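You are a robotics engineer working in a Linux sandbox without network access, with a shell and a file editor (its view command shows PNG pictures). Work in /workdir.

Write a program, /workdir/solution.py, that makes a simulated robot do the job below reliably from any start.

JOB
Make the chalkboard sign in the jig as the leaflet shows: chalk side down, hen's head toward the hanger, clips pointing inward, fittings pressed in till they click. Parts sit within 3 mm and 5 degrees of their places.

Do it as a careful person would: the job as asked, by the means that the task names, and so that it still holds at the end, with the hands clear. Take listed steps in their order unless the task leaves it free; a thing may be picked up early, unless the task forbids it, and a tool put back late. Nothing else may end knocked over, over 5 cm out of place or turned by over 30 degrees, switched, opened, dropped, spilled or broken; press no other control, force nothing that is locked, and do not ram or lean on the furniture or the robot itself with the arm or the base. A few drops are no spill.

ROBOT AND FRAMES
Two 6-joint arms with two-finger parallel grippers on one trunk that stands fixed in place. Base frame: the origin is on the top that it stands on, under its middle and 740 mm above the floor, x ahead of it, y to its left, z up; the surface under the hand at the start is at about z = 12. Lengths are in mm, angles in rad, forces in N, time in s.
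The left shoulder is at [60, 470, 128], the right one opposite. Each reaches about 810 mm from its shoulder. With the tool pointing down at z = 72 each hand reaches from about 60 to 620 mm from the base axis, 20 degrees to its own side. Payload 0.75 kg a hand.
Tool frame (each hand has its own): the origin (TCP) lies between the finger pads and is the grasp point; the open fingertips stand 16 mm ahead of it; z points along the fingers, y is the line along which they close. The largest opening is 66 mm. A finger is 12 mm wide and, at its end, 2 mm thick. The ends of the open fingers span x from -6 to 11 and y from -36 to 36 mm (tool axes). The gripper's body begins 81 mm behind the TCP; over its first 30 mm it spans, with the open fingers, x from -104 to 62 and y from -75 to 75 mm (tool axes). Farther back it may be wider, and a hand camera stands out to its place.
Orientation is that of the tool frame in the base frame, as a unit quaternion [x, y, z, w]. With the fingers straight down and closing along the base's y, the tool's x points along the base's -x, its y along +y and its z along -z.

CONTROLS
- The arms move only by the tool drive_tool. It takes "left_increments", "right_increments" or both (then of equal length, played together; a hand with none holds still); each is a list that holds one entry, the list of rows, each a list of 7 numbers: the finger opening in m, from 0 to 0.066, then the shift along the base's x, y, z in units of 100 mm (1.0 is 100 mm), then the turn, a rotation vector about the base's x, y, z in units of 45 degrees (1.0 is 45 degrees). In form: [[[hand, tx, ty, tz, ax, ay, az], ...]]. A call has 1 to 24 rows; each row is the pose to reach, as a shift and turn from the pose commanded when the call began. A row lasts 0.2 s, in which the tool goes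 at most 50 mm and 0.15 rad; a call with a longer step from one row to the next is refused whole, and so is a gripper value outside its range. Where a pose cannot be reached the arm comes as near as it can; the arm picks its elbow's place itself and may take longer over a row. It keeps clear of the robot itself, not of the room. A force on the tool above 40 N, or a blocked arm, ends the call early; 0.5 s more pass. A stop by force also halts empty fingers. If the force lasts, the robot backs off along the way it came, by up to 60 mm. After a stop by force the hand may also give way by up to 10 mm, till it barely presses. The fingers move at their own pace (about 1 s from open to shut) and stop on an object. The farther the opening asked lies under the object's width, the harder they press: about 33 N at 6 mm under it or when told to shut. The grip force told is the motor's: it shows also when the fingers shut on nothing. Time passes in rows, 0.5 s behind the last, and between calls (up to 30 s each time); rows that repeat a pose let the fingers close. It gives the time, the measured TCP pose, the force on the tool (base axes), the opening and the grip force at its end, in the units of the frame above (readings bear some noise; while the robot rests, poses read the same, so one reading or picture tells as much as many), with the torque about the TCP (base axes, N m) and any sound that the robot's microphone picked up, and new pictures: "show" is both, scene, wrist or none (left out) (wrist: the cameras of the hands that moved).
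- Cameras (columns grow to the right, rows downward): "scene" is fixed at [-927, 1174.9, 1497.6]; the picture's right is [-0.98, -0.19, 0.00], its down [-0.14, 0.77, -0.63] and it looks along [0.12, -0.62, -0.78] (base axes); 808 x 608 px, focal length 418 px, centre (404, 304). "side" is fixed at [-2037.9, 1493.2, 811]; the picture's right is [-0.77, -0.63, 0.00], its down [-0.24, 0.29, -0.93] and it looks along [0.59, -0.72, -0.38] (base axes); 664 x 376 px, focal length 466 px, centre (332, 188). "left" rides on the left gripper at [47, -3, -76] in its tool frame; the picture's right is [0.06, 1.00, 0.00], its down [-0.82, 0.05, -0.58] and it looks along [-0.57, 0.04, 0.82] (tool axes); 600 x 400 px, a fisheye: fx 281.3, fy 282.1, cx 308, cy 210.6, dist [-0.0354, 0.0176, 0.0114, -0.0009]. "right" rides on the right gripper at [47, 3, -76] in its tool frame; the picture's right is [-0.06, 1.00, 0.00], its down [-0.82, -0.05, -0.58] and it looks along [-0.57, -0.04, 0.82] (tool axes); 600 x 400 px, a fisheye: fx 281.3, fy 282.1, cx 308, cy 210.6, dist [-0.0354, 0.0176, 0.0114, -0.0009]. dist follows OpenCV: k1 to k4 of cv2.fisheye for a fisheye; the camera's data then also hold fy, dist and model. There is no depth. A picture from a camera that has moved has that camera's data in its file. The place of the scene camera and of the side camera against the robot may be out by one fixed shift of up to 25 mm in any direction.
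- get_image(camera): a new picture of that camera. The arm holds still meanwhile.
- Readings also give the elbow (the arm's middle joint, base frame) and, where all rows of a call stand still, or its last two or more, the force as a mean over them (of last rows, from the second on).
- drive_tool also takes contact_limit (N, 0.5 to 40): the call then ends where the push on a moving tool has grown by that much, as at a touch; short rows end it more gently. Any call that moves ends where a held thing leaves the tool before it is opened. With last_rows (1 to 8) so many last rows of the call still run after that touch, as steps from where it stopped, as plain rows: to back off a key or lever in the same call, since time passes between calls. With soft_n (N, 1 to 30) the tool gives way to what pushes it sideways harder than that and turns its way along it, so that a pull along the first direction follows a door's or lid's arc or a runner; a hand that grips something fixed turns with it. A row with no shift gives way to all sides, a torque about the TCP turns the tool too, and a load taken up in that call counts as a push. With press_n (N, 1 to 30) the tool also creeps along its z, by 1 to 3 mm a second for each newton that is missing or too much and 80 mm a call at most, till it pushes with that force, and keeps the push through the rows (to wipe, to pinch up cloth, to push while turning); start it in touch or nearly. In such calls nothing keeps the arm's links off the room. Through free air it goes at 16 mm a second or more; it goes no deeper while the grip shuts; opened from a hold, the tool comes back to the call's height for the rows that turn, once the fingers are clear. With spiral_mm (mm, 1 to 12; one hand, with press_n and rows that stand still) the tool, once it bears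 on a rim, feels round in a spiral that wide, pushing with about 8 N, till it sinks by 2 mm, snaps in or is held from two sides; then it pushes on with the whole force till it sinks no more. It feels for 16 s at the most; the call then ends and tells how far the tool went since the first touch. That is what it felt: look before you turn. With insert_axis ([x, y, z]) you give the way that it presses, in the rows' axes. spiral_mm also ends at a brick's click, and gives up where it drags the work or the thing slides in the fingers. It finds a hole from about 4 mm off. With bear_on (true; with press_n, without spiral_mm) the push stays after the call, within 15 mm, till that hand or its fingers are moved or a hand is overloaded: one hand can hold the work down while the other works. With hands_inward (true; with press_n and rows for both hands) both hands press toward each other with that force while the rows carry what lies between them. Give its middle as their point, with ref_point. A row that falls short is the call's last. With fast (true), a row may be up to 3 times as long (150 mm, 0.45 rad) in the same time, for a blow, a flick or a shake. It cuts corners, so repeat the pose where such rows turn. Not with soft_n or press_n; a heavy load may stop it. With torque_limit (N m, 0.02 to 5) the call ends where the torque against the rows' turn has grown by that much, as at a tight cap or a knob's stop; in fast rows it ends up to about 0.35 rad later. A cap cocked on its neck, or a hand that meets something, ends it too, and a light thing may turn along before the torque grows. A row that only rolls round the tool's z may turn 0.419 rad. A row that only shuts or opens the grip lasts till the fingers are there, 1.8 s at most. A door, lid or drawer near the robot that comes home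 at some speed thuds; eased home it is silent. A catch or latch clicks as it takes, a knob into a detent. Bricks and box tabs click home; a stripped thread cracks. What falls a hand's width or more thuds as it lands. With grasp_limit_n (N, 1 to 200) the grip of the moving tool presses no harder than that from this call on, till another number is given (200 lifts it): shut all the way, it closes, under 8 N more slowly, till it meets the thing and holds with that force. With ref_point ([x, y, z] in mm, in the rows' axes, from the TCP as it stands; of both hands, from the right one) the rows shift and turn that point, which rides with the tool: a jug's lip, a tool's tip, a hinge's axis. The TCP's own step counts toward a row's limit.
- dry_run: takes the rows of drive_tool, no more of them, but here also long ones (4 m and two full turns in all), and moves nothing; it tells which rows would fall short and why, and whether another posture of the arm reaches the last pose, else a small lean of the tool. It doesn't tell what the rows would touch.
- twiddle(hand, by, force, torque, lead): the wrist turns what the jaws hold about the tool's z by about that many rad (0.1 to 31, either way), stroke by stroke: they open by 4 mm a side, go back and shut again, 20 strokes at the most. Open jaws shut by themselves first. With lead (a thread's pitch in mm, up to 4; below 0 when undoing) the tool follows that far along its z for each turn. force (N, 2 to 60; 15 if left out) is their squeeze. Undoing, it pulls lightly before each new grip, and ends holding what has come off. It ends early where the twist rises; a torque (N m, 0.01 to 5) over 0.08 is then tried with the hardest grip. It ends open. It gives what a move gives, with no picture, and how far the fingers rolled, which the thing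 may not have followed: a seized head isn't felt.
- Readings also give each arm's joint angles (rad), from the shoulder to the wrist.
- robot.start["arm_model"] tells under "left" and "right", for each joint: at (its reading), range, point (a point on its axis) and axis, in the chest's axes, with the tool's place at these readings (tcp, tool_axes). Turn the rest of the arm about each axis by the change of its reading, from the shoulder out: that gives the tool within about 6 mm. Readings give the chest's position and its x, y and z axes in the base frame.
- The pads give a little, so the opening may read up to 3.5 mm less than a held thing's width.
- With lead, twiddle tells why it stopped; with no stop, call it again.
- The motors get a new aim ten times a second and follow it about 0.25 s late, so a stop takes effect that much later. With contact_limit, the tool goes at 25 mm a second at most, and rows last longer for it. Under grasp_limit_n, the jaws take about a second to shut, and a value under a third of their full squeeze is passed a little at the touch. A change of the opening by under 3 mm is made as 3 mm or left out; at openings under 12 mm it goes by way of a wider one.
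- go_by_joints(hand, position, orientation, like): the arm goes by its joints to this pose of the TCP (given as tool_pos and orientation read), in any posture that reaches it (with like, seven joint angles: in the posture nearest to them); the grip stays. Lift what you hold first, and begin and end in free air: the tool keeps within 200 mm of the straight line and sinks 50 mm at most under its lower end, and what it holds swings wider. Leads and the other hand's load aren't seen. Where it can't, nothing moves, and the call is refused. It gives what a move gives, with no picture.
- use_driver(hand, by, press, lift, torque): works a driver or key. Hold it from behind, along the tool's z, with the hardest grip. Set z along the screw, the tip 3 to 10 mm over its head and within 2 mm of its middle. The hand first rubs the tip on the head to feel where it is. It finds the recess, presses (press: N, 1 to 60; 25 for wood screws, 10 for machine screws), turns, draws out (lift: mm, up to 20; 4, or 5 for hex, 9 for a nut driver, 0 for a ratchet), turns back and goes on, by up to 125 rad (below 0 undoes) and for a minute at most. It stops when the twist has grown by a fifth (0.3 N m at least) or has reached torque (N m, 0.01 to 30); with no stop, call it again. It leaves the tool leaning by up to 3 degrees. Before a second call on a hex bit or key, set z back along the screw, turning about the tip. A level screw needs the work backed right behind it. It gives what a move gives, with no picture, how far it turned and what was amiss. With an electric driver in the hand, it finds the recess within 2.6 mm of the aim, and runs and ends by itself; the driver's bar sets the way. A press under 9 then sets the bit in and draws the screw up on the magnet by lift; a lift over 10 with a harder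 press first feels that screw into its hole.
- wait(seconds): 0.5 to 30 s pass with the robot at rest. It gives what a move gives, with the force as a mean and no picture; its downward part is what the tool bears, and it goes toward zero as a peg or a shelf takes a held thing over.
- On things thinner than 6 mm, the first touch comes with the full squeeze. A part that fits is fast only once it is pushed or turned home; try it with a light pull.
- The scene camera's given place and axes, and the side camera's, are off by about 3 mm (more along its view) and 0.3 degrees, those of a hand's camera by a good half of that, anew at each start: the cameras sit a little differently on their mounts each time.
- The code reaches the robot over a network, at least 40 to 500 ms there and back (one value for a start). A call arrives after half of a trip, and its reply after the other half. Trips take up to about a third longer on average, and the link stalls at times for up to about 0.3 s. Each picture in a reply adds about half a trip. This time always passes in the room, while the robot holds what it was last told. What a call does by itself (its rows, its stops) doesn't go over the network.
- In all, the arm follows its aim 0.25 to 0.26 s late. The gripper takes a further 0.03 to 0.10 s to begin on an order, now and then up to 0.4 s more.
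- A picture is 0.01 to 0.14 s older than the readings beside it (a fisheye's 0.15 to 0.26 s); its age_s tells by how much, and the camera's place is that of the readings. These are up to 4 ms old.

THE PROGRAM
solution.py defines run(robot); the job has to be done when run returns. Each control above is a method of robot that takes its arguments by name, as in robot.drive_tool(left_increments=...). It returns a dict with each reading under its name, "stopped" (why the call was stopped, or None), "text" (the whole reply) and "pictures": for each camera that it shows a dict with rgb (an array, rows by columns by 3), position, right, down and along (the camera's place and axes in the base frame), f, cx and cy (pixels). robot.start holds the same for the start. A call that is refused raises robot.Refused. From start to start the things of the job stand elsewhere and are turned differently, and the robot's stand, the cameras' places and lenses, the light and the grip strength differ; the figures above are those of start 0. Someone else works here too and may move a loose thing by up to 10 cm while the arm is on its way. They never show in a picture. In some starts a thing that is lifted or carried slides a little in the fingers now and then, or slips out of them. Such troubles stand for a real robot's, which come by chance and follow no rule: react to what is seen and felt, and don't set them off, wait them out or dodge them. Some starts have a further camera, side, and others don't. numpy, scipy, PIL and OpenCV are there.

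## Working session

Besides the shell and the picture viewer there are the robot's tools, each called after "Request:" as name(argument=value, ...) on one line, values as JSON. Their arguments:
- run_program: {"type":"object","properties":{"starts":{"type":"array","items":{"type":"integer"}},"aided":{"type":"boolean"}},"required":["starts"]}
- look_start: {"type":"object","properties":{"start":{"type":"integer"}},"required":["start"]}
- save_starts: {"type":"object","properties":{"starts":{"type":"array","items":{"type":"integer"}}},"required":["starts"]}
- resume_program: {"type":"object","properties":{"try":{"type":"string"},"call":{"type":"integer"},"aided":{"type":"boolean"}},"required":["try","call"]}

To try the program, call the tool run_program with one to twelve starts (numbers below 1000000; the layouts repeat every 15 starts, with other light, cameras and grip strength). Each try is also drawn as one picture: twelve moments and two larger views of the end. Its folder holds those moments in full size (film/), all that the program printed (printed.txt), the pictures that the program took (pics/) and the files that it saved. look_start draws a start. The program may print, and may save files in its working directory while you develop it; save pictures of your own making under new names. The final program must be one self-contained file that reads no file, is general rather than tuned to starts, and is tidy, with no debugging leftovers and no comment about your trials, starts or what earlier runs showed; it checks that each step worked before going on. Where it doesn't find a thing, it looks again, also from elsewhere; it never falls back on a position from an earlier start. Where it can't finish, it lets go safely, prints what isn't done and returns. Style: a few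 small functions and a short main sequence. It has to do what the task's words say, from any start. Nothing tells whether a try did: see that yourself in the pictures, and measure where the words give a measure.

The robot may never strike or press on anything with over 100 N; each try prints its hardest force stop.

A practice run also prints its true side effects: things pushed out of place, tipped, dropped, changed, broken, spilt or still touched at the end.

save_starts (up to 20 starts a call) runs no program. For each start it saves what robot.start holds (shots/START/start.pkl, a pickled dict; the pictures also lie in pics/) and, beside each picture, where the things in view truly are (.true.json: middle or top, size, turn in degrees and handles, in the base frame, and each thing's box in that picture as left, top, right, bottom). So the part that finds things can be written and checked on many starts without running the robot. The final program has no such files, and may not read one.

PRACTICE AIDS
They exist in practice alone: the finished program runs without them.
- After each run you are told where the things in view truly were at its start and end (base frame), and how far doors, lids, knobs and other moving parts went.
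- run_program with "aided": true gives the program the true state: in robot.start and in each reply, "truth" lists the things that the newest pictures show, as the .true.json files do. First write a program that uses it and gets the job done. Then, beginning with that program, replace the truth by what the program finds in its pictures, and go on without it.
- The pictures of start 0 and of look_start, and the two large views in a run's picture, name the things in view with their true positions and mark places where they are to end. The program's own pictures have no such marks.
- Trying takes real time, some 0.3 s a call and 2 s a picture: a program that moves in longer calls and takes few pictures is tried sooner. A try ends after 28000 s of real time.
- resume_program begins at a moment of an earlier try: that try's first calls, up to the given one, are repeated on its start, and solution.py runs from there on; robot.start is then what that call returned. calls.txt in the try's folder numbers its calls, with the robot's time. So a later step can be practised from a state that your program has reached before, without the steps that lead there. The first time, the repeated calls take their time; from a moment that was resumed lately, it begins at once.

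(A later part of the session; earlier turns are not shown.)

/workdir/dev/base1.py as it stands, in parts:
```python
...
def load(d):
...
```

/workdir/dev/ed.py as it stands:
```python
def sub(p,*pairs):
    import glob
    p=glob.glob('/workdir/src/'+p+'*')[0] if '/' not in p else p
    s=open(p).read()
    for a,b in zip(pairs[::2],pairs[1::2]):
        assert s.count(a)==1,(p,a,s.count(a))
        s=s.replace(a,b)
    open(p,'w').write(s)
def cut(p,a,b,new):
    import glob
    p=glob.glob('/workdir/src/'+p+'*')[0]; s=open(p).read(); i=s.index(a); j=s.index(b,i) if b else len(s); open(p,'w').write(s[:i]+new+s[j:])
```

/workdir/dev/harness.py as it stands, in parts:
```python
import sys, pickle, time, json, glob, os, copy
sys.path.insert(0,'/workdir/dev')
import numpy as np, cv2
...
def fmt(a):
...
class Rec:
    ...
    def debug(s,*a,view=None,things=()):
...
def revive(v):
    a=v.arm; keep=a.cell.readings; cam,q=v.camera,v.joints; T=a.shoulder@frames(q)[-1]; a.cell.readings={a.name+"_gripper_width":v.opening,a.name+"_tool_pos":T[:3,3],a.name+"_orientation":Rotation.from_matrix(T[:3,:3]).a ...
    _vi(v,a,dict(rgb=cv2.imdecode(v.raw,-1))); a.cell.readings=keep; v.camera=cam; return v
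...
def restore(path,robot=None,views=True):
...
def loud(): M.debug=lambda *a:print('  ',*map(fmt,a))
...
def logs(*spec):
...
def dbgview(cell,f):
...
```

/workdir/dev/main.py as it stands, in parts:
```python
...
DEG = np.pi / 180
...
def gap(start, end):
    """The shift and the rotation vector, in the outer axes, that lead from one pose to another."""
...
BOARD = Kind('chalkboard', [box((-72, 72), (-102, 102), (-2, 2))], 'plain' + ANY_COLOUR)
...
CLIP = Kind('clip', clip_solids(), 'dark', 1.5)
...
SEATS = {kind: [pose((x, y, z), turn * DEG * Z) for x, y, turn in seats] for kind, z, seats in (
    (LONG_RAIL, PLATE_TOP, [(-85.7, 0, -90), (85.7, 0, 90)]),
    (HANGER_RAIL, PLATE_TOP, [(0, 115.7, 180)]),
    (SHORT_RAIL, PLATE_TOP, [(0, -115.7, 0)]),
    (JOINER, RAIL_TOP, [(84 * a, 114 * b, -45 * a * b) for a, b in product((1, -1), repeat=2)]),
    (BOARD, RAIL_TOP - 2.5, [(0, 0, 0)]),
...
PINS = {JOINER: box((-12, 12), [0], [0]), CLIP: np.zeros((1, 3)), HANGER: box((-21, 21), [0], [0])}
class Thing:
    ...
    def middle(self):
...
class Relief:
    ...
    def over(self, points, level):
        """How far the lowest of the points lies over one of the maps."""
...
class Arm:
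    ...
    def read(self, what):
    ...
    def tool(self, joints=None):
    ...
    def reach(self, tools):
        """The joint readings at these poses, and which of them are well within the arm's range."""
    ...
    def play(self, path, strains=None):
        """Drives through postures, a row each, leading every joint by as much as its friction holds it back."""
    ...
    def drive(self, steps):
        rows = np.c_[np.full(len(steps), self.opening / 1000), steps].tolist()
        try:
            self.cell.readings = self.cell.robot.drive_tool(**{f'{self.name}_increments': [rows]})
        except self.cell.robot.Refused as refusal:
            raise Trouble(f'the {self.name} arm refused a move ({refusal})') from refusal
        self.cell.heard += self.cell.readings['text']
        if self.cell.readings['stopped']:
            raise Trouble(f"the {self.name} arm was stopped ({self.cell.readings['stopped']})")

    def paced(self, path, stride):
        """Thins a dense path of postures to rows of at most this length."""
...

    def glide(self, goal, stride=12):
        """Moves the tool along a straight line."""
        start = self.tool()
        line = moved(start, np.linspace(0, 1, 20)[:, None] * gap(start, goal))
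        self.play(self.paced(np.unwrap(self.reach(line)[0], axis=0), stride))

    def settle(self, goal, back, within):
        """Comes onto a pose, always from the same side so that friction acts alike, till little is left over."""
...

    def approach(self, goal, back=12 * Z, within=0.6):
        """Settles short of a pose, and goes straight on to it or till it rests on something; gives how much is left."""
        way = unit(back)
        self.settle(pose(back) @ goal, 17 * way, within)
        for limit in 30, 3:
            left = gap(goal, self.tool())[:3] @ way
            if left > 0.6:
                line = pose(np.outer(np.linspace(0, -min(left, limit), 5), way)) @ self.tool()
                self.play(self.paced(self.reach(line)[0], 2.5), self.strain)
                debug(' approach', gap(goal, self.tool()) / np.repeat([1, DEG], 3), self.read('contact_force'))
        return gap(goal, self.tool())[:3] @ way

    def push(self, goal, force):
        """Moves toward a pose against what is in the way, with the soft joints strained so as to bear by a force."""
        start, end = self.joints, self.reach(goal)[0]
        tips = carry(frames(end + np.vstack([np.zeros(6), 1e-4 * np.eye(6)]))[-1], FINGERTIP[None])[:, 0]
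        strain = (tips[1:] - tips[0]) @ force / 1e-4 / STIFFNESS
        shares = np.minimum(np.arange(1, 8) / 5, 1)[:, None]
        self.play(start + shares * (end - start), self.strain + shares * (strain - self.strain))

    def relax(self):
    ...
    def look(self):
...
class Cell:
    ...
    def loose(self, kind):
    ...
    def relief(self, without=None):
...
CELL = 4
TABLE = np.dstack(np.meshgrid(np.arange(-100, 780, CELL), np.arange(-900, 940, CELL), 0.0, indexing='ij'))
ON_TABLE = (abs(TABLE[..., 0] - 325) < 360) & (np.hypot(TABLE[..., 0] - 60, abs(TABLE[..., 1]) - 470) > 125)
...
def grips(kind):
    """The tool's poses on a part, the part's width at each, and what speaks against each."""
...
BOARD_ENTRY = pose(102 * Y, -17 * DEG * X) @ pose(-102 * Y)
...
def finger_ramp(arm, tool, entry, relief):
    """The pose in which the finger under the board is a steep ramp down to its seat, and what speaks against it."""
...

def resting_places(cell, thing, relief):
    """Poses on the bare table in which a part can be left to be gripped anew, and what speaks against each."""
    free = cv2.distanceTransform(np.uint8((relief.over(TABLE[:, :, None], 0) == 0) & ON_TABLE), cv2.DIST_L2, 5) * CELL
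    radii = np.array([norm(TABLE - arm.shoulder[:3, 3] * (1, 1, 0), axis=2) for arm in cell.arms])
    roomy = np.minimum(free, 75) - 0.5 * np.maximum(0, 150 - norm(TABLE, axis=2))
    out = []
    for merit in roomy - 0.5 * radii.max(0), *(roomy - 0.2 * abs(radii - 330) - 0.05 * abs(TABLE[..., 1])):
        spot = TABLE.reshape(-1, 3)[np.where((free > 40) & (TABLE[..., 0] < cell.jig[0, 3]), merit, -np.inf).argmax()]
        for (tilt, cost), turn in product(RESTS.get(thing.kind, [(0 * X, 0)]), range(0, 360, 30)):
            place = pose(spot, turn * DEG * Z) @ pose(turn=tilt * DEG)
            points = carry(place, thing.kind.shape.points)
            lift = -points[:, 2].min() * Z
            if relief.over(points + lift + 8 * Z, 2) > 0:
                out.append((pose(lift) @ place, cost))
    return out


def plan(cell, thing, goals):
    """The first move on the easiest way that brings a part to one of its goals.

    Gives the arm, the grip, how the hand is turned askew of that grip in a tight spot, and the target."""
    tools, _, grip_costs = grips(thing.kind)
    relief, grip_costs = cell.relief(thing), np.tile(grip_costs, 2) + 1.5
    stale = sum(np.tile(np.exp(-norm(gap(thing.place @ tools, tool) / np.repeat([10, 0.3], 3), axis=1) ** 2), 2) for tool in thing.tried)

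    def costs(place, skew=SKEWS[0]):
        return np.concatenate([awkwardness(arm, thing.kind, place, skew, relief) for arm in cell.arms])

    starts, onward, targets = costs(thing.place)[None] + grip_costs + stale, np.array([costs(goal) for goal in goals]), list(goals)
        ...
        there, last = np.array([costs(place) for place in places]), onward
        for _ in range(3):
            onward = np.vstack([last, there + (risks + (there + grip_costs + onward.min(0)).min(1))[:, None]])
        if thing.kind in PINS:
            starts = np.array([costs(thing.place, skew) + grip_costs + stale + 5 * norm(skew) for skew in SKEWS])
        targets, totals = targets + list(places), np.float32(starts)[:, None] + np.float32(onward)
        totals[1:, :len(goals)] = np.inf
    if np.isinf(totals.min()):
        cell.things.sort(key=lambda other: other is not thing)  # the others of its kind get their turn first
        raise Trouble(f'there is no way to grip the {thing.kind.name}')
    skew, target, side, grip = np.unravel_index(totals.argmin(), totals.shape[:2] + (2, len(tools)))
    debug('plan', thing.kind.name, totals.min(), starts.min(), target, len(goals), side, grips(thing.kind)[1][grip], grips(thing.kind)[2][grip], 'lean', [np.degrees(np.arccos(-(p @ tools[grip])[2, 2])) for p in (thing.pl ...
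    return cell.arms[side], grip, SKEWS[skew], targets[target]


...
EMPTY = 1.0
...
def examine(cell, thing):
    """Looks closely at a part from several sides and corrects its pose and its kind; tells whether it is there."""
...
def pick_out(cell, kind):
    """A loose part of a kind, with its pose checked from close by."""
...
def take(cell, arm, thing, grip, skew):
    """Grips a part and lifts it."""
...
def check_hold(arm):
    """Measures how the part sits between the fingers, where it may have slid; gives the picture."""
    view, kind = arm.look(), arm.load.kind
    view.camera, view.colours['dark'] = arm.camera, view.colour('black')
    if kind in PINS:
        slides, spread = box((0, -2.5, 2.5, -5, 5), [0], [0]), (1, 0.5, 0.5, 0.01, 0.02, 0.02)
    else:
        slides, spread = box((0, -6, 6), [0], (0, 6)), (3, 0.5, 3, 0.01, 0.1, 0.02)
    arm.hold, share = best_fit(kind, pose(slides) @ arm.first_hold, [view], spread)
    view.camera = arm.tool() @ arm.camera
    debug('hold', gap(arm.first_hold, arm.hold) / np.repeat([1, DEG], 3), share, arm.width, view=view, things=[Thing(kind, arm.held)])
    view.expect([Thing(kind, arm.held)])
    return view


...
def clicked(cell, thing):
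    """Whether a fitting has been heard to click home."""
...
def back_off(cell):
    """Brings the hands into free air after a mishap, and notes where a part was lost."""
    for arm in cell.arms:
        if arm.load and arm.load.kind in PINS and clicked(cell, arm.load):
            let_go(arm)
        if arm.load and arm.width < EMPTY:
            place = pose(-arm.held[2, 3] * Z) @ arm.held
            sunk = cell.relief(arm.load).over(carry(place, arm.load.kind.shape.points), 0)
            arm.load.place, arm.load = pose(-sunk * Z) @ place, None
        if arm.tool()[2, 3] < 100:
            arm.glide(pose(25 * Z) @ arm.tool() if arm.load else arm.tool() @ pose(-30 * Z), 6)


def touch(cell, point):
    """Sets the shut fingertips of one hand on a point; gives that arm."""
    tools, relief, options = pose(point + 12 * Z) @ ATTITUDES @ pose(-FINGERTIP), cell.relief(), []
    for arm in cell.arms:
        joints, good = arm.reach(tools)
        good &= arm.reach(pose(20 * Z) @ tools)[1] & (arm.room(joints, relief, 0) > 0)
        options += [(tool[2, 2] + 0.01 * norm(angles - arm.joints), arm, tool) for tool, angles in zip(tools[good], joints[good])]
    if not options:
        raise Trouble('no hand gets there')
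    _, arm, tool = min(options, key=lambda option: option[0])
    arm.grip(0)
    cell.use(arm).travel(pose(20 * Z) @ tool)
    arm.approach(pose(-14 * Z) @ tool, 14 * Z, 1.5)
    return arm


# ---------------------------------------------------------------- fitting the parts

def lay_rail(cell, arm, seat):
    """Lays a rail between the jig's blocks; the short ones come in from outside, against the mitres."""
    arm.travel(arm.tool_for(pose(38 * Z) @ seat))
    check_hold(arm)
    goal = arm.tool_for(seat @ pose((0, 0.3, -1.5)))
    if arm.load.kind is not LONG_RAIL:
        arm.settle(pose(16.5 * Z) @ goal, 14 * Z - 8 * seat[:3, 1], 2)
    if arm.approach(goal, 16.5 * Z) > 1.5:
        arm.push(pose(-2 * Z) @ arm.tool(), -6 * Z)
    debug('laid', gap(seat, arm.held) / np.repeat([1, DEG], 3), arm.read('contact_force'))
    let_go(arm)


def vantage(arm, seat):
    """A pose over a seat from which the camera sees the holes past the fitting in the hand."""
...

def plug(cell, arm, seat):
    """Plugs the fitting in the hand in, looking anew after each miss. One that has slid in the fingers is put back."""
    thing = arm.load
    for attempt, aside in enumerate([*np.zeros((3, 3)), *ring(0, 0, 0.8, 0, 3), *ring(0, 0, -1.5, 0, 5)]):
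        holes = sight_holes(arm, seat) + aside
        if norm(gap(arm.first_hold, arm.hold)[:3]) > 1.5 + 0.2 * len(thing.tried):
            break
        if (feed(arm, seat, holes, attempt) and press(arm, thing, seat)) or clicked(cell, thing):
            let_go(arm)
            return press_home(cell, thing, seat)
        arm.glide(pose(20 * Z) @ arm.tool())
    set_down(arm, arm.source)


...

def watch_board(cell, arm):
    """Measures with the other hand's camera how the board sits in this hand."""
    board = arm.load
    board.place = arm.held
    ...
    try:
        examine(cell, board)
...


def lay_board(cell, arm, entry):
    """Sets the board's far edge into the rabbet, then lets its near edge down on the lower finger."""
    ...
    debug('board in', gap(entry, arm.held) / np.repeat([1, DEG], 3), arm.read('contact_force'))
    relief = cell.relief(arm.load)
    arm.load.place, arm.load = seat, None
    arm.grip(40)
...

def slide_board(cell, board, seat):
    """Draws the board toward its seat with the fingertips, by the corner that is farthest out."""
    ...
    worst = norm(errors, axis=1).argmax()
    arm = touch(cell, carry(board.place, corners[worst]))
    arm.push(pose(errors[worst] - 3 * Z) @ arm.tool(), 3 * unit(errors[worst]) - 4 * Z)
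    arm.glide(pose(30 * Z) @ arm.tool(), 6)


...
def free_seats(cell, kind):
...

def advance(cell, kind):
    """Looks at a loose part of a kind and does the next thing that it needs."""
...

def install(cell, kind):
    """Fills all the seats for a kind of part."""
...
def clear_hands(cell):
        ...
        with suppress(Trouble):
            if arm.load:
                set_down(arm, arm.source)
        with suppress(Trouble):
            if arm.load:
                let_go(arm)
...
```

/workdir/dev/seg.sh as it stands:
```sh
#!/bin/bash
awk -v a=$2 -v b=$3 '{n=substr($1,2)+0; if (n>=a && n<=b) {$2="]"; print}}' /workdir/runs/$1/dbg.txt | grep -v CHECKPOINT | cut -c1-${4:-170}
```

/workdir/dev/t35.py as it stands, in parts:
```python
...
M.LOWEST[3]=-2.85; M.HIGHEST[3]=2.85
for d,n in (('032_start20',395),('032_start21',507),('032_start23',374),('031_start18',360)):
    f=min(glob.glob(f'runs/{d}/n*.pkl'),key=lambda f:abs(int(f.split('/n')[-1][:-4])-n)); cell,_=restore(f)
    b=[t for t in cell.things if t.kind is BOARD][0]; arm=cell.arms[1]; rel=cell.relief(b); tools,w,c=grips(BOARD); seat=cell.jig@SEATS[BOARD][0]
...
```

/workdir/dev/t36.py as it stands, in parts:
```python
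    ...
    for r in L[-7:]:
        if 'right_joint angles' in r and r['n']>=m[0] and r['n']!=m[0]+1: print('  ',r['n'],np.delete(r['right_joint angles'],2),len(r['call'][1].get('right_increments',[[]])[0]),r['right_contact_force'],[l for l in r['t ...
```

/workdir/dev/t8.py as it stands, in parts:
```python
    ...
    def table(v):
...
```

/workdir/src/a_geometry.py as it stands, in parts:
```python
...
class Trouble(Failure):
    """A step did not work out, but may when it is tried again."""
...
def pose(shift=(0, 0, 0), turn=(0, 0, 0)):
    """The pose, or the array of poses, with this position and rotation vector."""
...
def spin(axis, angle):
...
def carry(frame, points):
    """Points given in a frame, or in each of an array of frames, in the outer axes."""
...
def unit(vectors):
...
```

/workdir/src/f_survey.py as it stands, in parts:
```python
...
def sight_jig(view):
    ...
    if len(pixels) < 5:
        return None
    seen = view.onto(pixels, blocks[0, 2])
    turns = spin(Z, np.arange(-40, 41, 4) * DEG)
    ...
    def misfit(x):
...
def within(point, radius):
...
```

```bash
cd /workdir && dev/seg.sh 032_start23 390 535 | grep "examine" | cut -c1-80; cat > /tmp/t.py <<'EOF'
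import sys; sys.path.insert(0,'/workdir/dev')
from harness import *
L=[r for r in logs(('032_start23',535)) if r['n']>396 and 'time' in r]
for a,b in zip(L,L[1:]):
    for h in ('left','right'):
        rows=b['call'][1].get(h+'_increments')
        if rows and len(rows[0])==7 and rows[0][0][0]==0 and b[h+'_tool_pos'][2]<70 and rows[0][-1][3]<0:
            print(b['n'],h,np.array(a[h+'_tool_pos']),np.subtract(b[h+'_tool_pos'],a[h+'_tool_pos']),100*np.array(rows[0][-1][1:4]),a[h+'_contact_force'],b[h+'_contact_force'])
EOF
python3 /tmp/t.py; rm -f v/a.png; python3 dev/mont.py $(ls runs/032_start23/dbg/0{39,4[0-9]}?_examine.png | sed -n '1p;2p;13p;14p') -c 2 -s 0.8 -r 0
```

```text
[397 ] examine chalkboard <[296. 180.3 35. ] [-2.9 1.3 -1.5]> 0.89 [-5.07 -3.65 
[409 ] examine chalkboard <[298. 180.7 35.3] [-2.6 2. -1.6]> 0.72 [ 2.02 0.39 0.
[421 ] examine chalkboard <[297.7 181.6 35.2] [-2.2 1.3 -1.5]> 0.75 [-0.29 0.88 
[433 ] examine chalkboard <[298.9 181.9 35.2] [-2.1 2. -1.5]> 0.73 [ 1.19 0.38 -
[445 ] examine chalkboard <[298.7 182.1 35.2] [-1.7 1. -1.5]> 0.70 [-0.14 0.18 -
[459 ] examine chalkboard <[299.2 182.5 34.6] [-1.5 1.1 -1.3]> 0.75 [ 0.49 0.37 
[471 ] examine chalkboard <[300.1 182.4 34.9] [-1.1 1. -1.4]> 0.69 [ 0.84 -0.04 
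[483 ] examine chalkboard <[300. 183.1 34.6] [-0.8 0.8 -1.4]> 0.72 [-0.1 0.69 -0
[496 ] examine chalkboard <[301.4 183.3 34.7] [-0.7 1.5 -1.5]> 0.68 [ 1.42 0.16 
[509 ] examine chalkboard <[302.7 182.5 32. ] [ 0.4 1. -0.2]> 0.65 [ 1.32 -0.81 
[521 ] examine chalkboard <[302.2 183.1 31.8] [ 0.5 0.9 -0.2]> 0.67 [-0.51 0.59 
[533 ] examine chalkboard <[300.7 183.2 30.7] [ 0.3 -0. -0.1]> 0.77 [-1.56 0.14 
403 left [337.6 106.9  56. ] [ 1.  -0.2  0.2] [17.92 15.14 -4.47] [1.2, -2.5, 12.3] [-3.8, -4.3, 15.5]
415 left [338.7 107.3  56.2] [ 1.  -0.1  0.1] [15.27 14.35 -3.8 ] [1.2, -1.9, 12.1] [-1.7, -6.2, 15.7]
427 left [339.1 109.5  56.1] [ 0.6 -0.5 -0.2] [15.23 13.97 -4.35] [2.8, -2.1, 12.8] [-1.0, -7.3, 15.7]
437 left [341.6 109.5  69.2] [ -0.1  -0.9 -12.9] [ -0.04   0.3  -14.9 ] [1.7, -0.9, 4.3] [2.1, -1.4, 7.8]
439 left [341.7 108.4  56.2] [0.9 0.1 0. ] [14.17 12.41 -3.32] [-1.5, 1.5, 10.7] [-5.3, -0.6, 12.9]
451 left [341.4 109.8  68.5] [  0.2  -0.7 -12.5] [ -0.03   0.27 -13.45] [1.2, -1.9, 3.8] [4.9, -3.9, 10.3]
453 left [341.7 108.9  56. ] [ 0.7  0.2 -0.1] [14.12 12.12 -5.24] [2.8, -3.3, 10.8] [-5.6, -1.0, 12.2]
463 left [342.4 109.2  68.1] [ -0.3  -0.2 -12.1] [ -0.04   0.28 -13.95] [1.7, -0.7, 3.5] [0.9, -0.7, 9.0]
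465 left [342.3 108.7  55.8] [ 0.9 -0.1  0.1] [12.96 11.99 -3.72] [1.8, -2.2, 13.5] [0.3, -6.4, 14.9]
475 left [343.1 109.8  69.3] [ -0.3   0.  -13. ] [ -0.04   0.3  -14.57] [0.7, -1.0, 3.9] [1.6, -1.4, 7.3]
477 left [342.9 109.6  56.1] [ 1.1  0.2 -0.1] [11.22 12.27 -4.4 ] [0.5, 0.2, 10.4] [0.6, -6.5, 15.9]
488 left [344.2 112.4  69.2] [ -0.4   0.4 -13.1] [ -0.04   0.3  -14.83] [1.0, -0.8, 3.7] [1.7, -1.9, 7.0]
490 left [343.9 112.6  56. ] [ 0.6  0.  -0.2] [11.03 11.43 -3.72] [-0.6, 1.5, 9.9] [-5.6, 1.0, 12.7]
501 left [347.8 251.1  64.1] [ -0.1  -0.6 -12.6] [ -0.07   0.36 -14.12] [0.6, -0.2, 3.2] [0.6, -0.5, 7.7]
503 left [347.7 250.5  51.4] [-0.1  0.3 -0.1] [-5.62  3.99 -4.56] [0.2, 0.2, 10.8] [1.3, 0.1, 14.0]
513 left [347.  250.6  62.3] [  0.3  -0.9 -11.1] [ -0.07   0.34 -13.13] [0.1, -1.2, 3.5] [1.0, -0.5, 11.3]
515 left [347.4 249.6  51.1] [-0.1  0.2  0. ] [-5.28  3.52 -3.68] [0.4, 1.4, 14.2] [4.2, -2.1, 14.7]
527 left [258.2 113.1  51.7] [-0.1  0.2 -0.2] [-7.31  2.45 -7.56] [1.2, -0.1, 7.8] [5.1, -4.9, 14.8]
```

View /workdir/v/a.png

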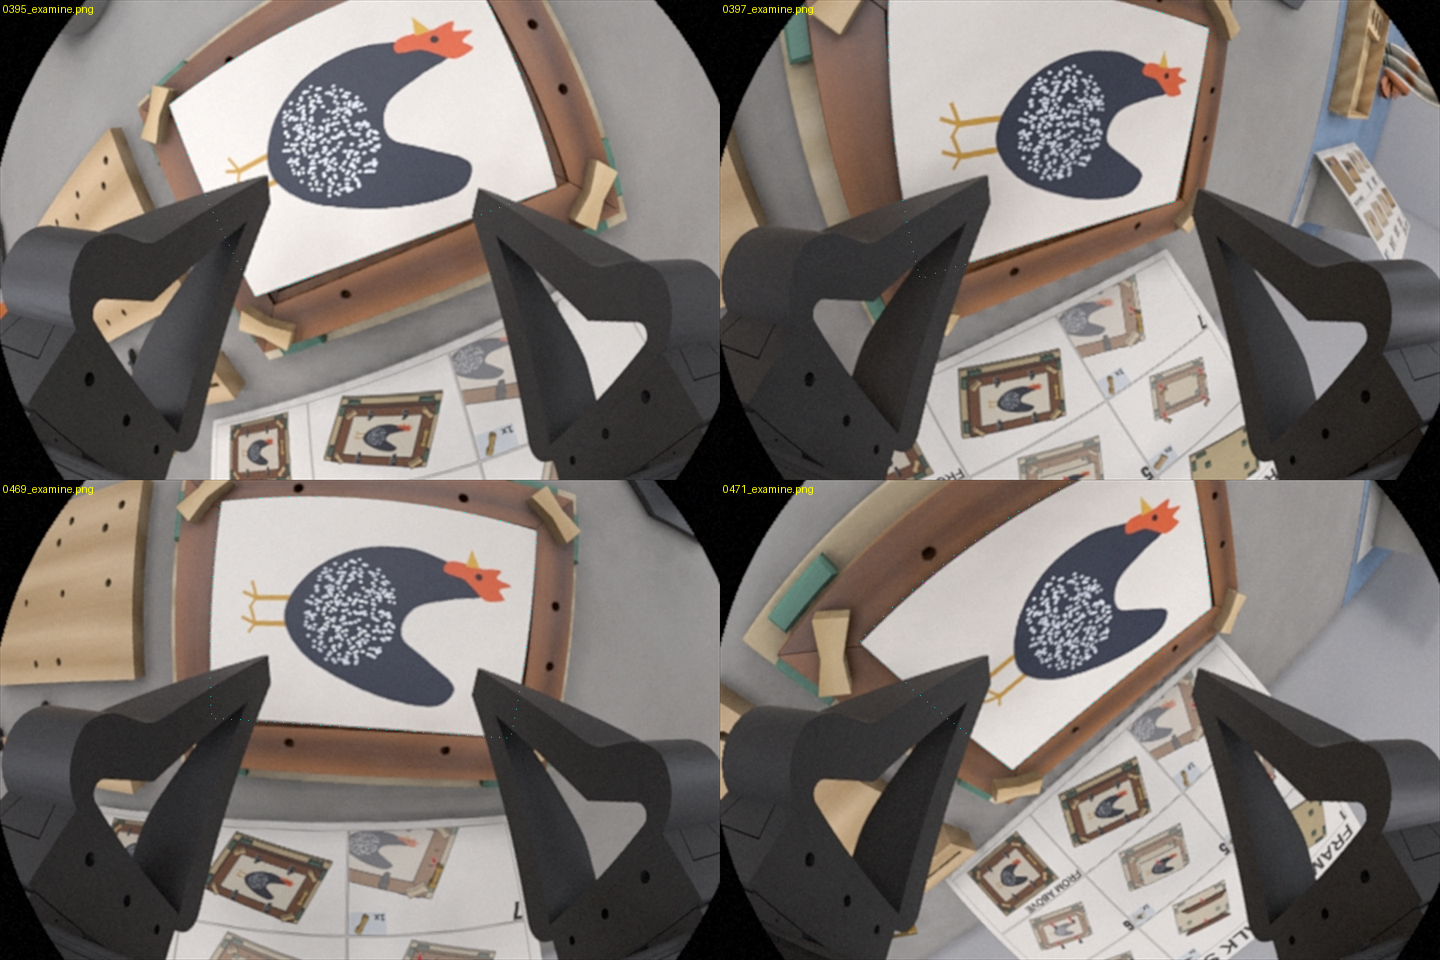

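```bash
cd /workdir && cat > /tmp/e1.py <<'EOF'
import sys; sys.path.insert(0,'/workdir/dev')
from ed import *
cut('e_','    def approach(','    def push(','''    def creep(self, goal, way, strokes):
        """Goes one way toward a pose, by strokes of limited length, as far as it can; gives how much is left."""
        for stroke in strokes:
            left = gap(self.tool(), goal)[:3] @ way
            if left > 0.6:
                line = pose(np.outer(np.linspace(0, min(left, stroke), 5), way)) @ self.tool()
                self.play(self.paced(self.reach(line)[0], 2.5), self.strain)
                debug(' approach', gap(goal, self.tool()) / np.repeat([1, DEG], 3), self.read('contact_force'))
        return gap(self.tool(), goal)[:3] @ way

    def approach(self, goal, back=12 * Z, within=0.6):
        """Settles short of a pose, and goes straight on to it or till it rests on something; gives how much is left."""
        self.settle(pose(back) @ goal, 17 * unit(back), within)
        return self.creep(goal, -unit(back), (30, 3))

''')
sub('e_',"self.play(self.paced(np.unwrap(self.reach(line)[0], axis=0), stride))","self.play(self.paced(np.unwrap(self.reach(line)[0], axis=0), stride), strains)",
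"def glide(self, goal, stride=12):","def glide(self, goal, stride=12, strains=None):",
"""                line = pose(np.outer(np.linspace(0, min(left, stroke), 5), way)) @ self.tool()
                self.play(self.paced(self.reach(line)[0], 2.5), self.strain)
""","""                self.glide(pose(min(left, stroke) * way) @ self.tool(), 2.5, self.strain)
""")
sub('i_',"""    arm.approach(pose(-14 * Z) @ tool, 14 * Z, 1.5)
    return arm
""","""    arm.approach(pose(-14 * Z) @ tool, 14 * Z, 1.5)
    return arm


def drag(cell, point, shift):
    \"\"\"Draws a thing along with the fingertips set on a point of its top.\"\"\"
    arm = touch(cell, point)
    arm.creep(pose(shift + 1.5 * unit(shift)) @ arm.tool(), unit(shift), [30] + [4] * 7)
    arm.relax()
    arm.glide(pose(30 * Z) @ arm.tool(), 6)


def draw_out(cell, thing):
    \"\"\"Draws a part that the fingers cannot get round toward open table.\"\"\"
    space = open_table(cell.relief(thing)) * within(thing.middle, 30)
    top = np.r_[thing.middle[:2], carry(thing.place, thing.kind.shape.points)[:, 2].max()]
    shift = (TABLE.reshape(-1, 3)[space.argmax()] - top) * (1, 1, 0) if space.any() else -25 * X
    drag(cell, top, shift)
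    thing.place = pose(shift) @ thing.place
""",
"""        if arm.load and arm.width < EMPTY:
""","""        if arm.load:
            arm.grip(0)
        if arm.load and arm.width < EMPTY:
""",
"""    view, kind = arm.look(), arm.load.kind
""","""    view, kind = arm.look(), arm.load.kind
    if arm.width < EMPTY:
        raise Trouble(f'the {kind.name} has slipped out of the fingers')
""")
sub('h_',"""def resting_places(cell, thing, relief):""",'''def open_table(relief):
    """How much bare table there is round each spot."""
    return cv2.distanceTransform(np.uint8((relief.over(TABLE[:, :, None], 0) == 0) & ON_TABLE), cv2.DIST_L2, 5) * CELL


def resting_places(cell, thing, relief):''',
"    free = cv2.distanceTransform(np.uint8((relief.over(TABLE[:, :, None], 0) == 0) & ON_TABLE), cv2.DIST_L2, 5) * CELL\n","    free = open_table(relief)\n",
"""        cell.things.sort(key=lambda other: other is not thing)  # the others of its kind get their turn first
        raise Trouble(f'there is no way to grip the {thing.kind.name}')
""","""        return None
""",
"askew of that grip in a tight spot, and the target.","askew of that grip in a tight spot, and the target;\n    or None if there is no way.")
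sub('j_',"""    arm = touch(cell, carry(board.place, corners[worst]))
    arm.push(pose(errors[worst] - 3 * Z) @ arm.tool(), 3 * unit(errors[worst]) - 4 * Z)
    arm.glide(pose(30 * Z) @ arm.tool(), 6)
""","""    drag(cell, carry(board.place, corners[worst]), errors[worst])
""")
cut('j_',"def advance(","def install(",'''def fetch(cell, thing, seats):
    """Takes a part up, for one of these seats or for a place where it can be gripped better."""
    goals = [seat @ BOARD_ENTRY for seat in seats] if thing.kind is BOARD else seats
    move = plan(cell, thing, goals)
    if not move and thing.kind is BOARD:
        raise Trouble('there is no way to grip the chalkboard')
    if not move:
        return draw_out(cell, thing)
    arm, grip, skew, target = move
    put = plug if thing.kind in PINS else lay_board if thing.kind is BOARD else lay_rail
    errand = partial(put if any(target is goal for goal in goals) else set_down, arm, target)
    arm.errands = chain([errand] * (9 if thing.kind is BOARD else 3), repeat(partial(set_down, arm, thing.place)))
    take(cell, arm, thing, grip, skew)


def advance(cell, kind):
    """Looks at a loose part of a kind and does the next thing that it needs."""
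    seats, thing = free_seats(cell, kind), pick_out(cell, kind)
    seat = min(seats, key=lambda seat: misfit(thing, seat))
    across, height = misfit(thing, seat)
    debug('misfit', across, height)
    if kind in PINS:
        thing.fitted = across < 3 and clicked(cell, thing)
    else:
        thing.fitted = across < min(2.2 + 0.5 * len(thing.tried), 3.5) and height < (1.7 if kind is BOARD else 3)
    if kind is BOARD and not thing.fitted and height < 25:
        slide_board(cell, thing, seat)
    elif not thing.fitted:
        fetch(cell, thing, [seat] if kind is BOARD else seats)


''')
sub('j_',"def lay_rail(cell, arm, seat):","def lay_rail(arm, seat):","def plug(cell, arm, seat):","def plug(arm, seat):","    thing = arm.load\n    for attempt","    cell, thing = arm.cell, arm.load\n    for attempt",
"def lay_board(cell, arm, entry):","def lay_board(arm, entry):","    watch_board(cell, arm)\n    back","    watch_board(arm.cell, arm)\n    back","relief = cell.relief(arm.load)\n    arm.load.place","relief = arm.cell.relief(arm.load)\n    arm.load.place")
EOF
python3 /tmp/e1.py && python3 dev/build.py && cat > dev/t38.py <<'EOF'
from harness import *
loud(); u=np.repeat([1,DEG],3)
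for d,n in (('032_start20',395),('032_start21',490),('032_start23',360),('032_start22',500),('032_start25',431),('031_start18',350)):
    f=min(glob.glob(f'runs/{d}/n*.pkl'),key=lambda f:abs(int(f.split('/n')[-1][:-4])-n)); cell,_=restore(f)
    b=[t for t in cell.things if t.kind is BOARD][0]; b.tried=[]; seat=cell.jig@SEATS[BOARD][0]
    seat=min([seat,seat@spin(Z,np.pi)],key=lambda s:misfit(b,s)); e=seat@BOARD_ENTRY; t0=time.time()
    arm,g,_,_=plan(cell,b,[e]); T=e@grips(BOARD)[0][g]; R,c=finger_ramp(arm,T,e,cell.relief(b))
    print(d,fmt(grips(BOARD)[0][g]),arm.reach(T)[0],arm.reach(R)[0],gap(T,R)[3:]/DEG,c,time.time()-t0)
M.debug=lambda *a,**k:print('  ',*map(fmt,a))
for d,n,ns,kind in (('032_start21',507,(513,515),BOARD),('032_start24',517,(520,522),CLIP)):
    f=min(glob.glob(f'runs/{d}/n*.pkl'),key=lambda f:abs(int(f.split('/n')[-1][:-4])-n)); cell,_=restore(f)
    it=[dbgview(cell,f'runs/{d}/dbg/{k:04d}_examine.pkl') for k in ns]; views=[i[0] for i in it]; t=cell.loose(kind)[-1]
    if kind is BOARD: t.place=pose(35*Z)@cell.arms[1].errand.args[2]
    M.look_round=lambda *a:views; t0=time.time(); examine(cell,t); print(time.time()-t0)
EOF
python3 dev/t38.py
```

```text
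   plan chalkboard 3.17 1.80 0 1 1 4 0.47 lean (69.93 74.05) [0. 0. 0.] <[347.1  34.5  61.3] [ -0.   0. -17.]>
032_start20 <[-35.8 -99.3   0. ] [160.   0.  90.]> [ 0.89  0.26  2.34  2.75  0.75 -1.41] [ 0.93  0.21  2.26  2.56  0.33 -1.56] [-23.01 -11.98   8.  ] 1.008251850964429 0.5647730827331543
   plan chalkboard 3.38 1.80 0 1 1 4 0.33 lean (70.00 74.05) [0. 0. 0.] <[354.9 130.2  61.3] [ -0.6   0.  -17. ]>
032_start21 <[-21.5 -97.2   0. ] [-20.   0. -90.]> [1.04 0.47 1.95 2.84 0.57 1.73] [1.08 0.45 1.8  2.35 0.03 2.1 ] [-23.     0.23  -0.  ] 1.3476831656327604 0.43506503105163574
   plan chalkboard 3.13 1.80 0 1 1 4 0.30 lean (60.00 75.33) [0. 0. 0.] <[301.  188.4  61.3] [  0.5   0.  -17. ]>
032_start23 <[ -0.6 -97.    0. ] [-30.   0. -90.]> [ 1.24  0.56  1.8  -2.79  0.56  1.11] [ 1.28  0.59  1.51 -0.96  0.41 -0.95] [-33.    -0.26  -0.  ] 0.8318709134260422 0.47910308837890625
   plan chalkboard 3.11 1.90 0 1 1 4 0.33 lean (69.92 74.05) [0. 0. 0.] <[348.2  34.3  61.3] [  0.2   0.  -17. ]>
032_start22 <[-21.5 -97.2   0. ] [-20.   0. -90.]> [0.85 0.29 2.28 2.64 0.77 1.71] [0.84 0.25 2.13 1.84 0.36 2.31] [-23.    -0.06   8.  ] 1.0798626360864687 0.4448232650756836
   plan chalkboard 3.23 1.90 0 1 1 4 0.47 lean (70.27 74.05) [0. 0. 0.] <[348.5  34.3  61.3] [  0.   0. -17.]>
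032_start25 <[-41.5 -97.2   0. ] [-20.   0. -90.]> [0.92 0.26 2.34 2.74 0.75 1.75] [0.91 0.21 2.19 2.   0.3  2.29] [-23.    -0.01   8.  ] 1.0624550185805972 0.39398717880249023
   plan chalkboard 2.86 1.80 0 1 1 4 0.53 lean (50.00 77.06) [0. 0. 0.] <[303.3  32.8  61.3] [ -0.2   0.  -17. ]>
031_start18 <[  24.9 -100.9    0. ] [140.   0.  90.]> [ 1.08  0.3   2.33 -2.82  0.84 -1.96] [ 1.14  0.27  2.17 -2.12  0.44 -2.89] [-28.    0.1  -0. ] 0.7234988808216214 0.4066329002380371
   examine chalkboard <[377.5 130.3  90.6] [ -7.5  -1.8 -19.1]> 0.78 [22.58  0.12 -5.7  -2.24 -1.64 -6.94]
0.7997000217437744
   examine clip <[434.8  81.4  34.4] [89.5  0.  -0. ]> 0.56 [-1.61 -0.16  2.43  0.66  0.43 -0.37]
3.056166410446167
```

```bash
cd /workdir && cat solution.py && cat dev/build.py && wc -l src/* && ls runs | tail -12
```

```text
import sys; sys.path.insert(0,'/workdir/dev')
import harness
def run(robot):
    harness.M.run(harness.Rec(robot))
import glob,re,sys
src=''.join(open(f).read() for f in sorted(glob.glob('/workdir/src/*.py'))).rstrip()+'\n'
open('/workdir/dev/main.py','w').write(src+"\n\ndef debug(*a, **k):\n    pass\n")
import dis,builtins,types
sys.path.insert(0,'/workdir/dev')
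import main
def walk(c):
    for i in dis.get_instructions(c):
        if i.opname=='LOAD_GLOBAL' and not hasattr(main,i.argval) and not hasattr(builtins,i.argval): sys.exit('UNDEFINED %s in %s'%(i.argval,c.co_name))
    for k in c.co_consts:
        if isinstance(k,types.CodeType): walk(k)
walk(compile(src,'main','exec'))
open('/workdir/dev/final.py','w').write(''.join(l for l in src.splitlines(True) if not l.lstrip().startswith('debug(')))
  124 src/a_geometry.py
   94 src/b_parts.py
   28 src/c_room.py
  170 src/d_camera.py
  259 src/e_arm.py
  224 src/f_survey.py
  134 src/g_fittings.py
  140 src/h_grips.py
  180 src/i_handling.py
  269 src/j_steps.py
 1622 total
029_start1
030_start1
031_start17
031_start18
031_start19
031_start23
032_start20
032_start21
032_start22
032_start23
032_start24
032_start25
```

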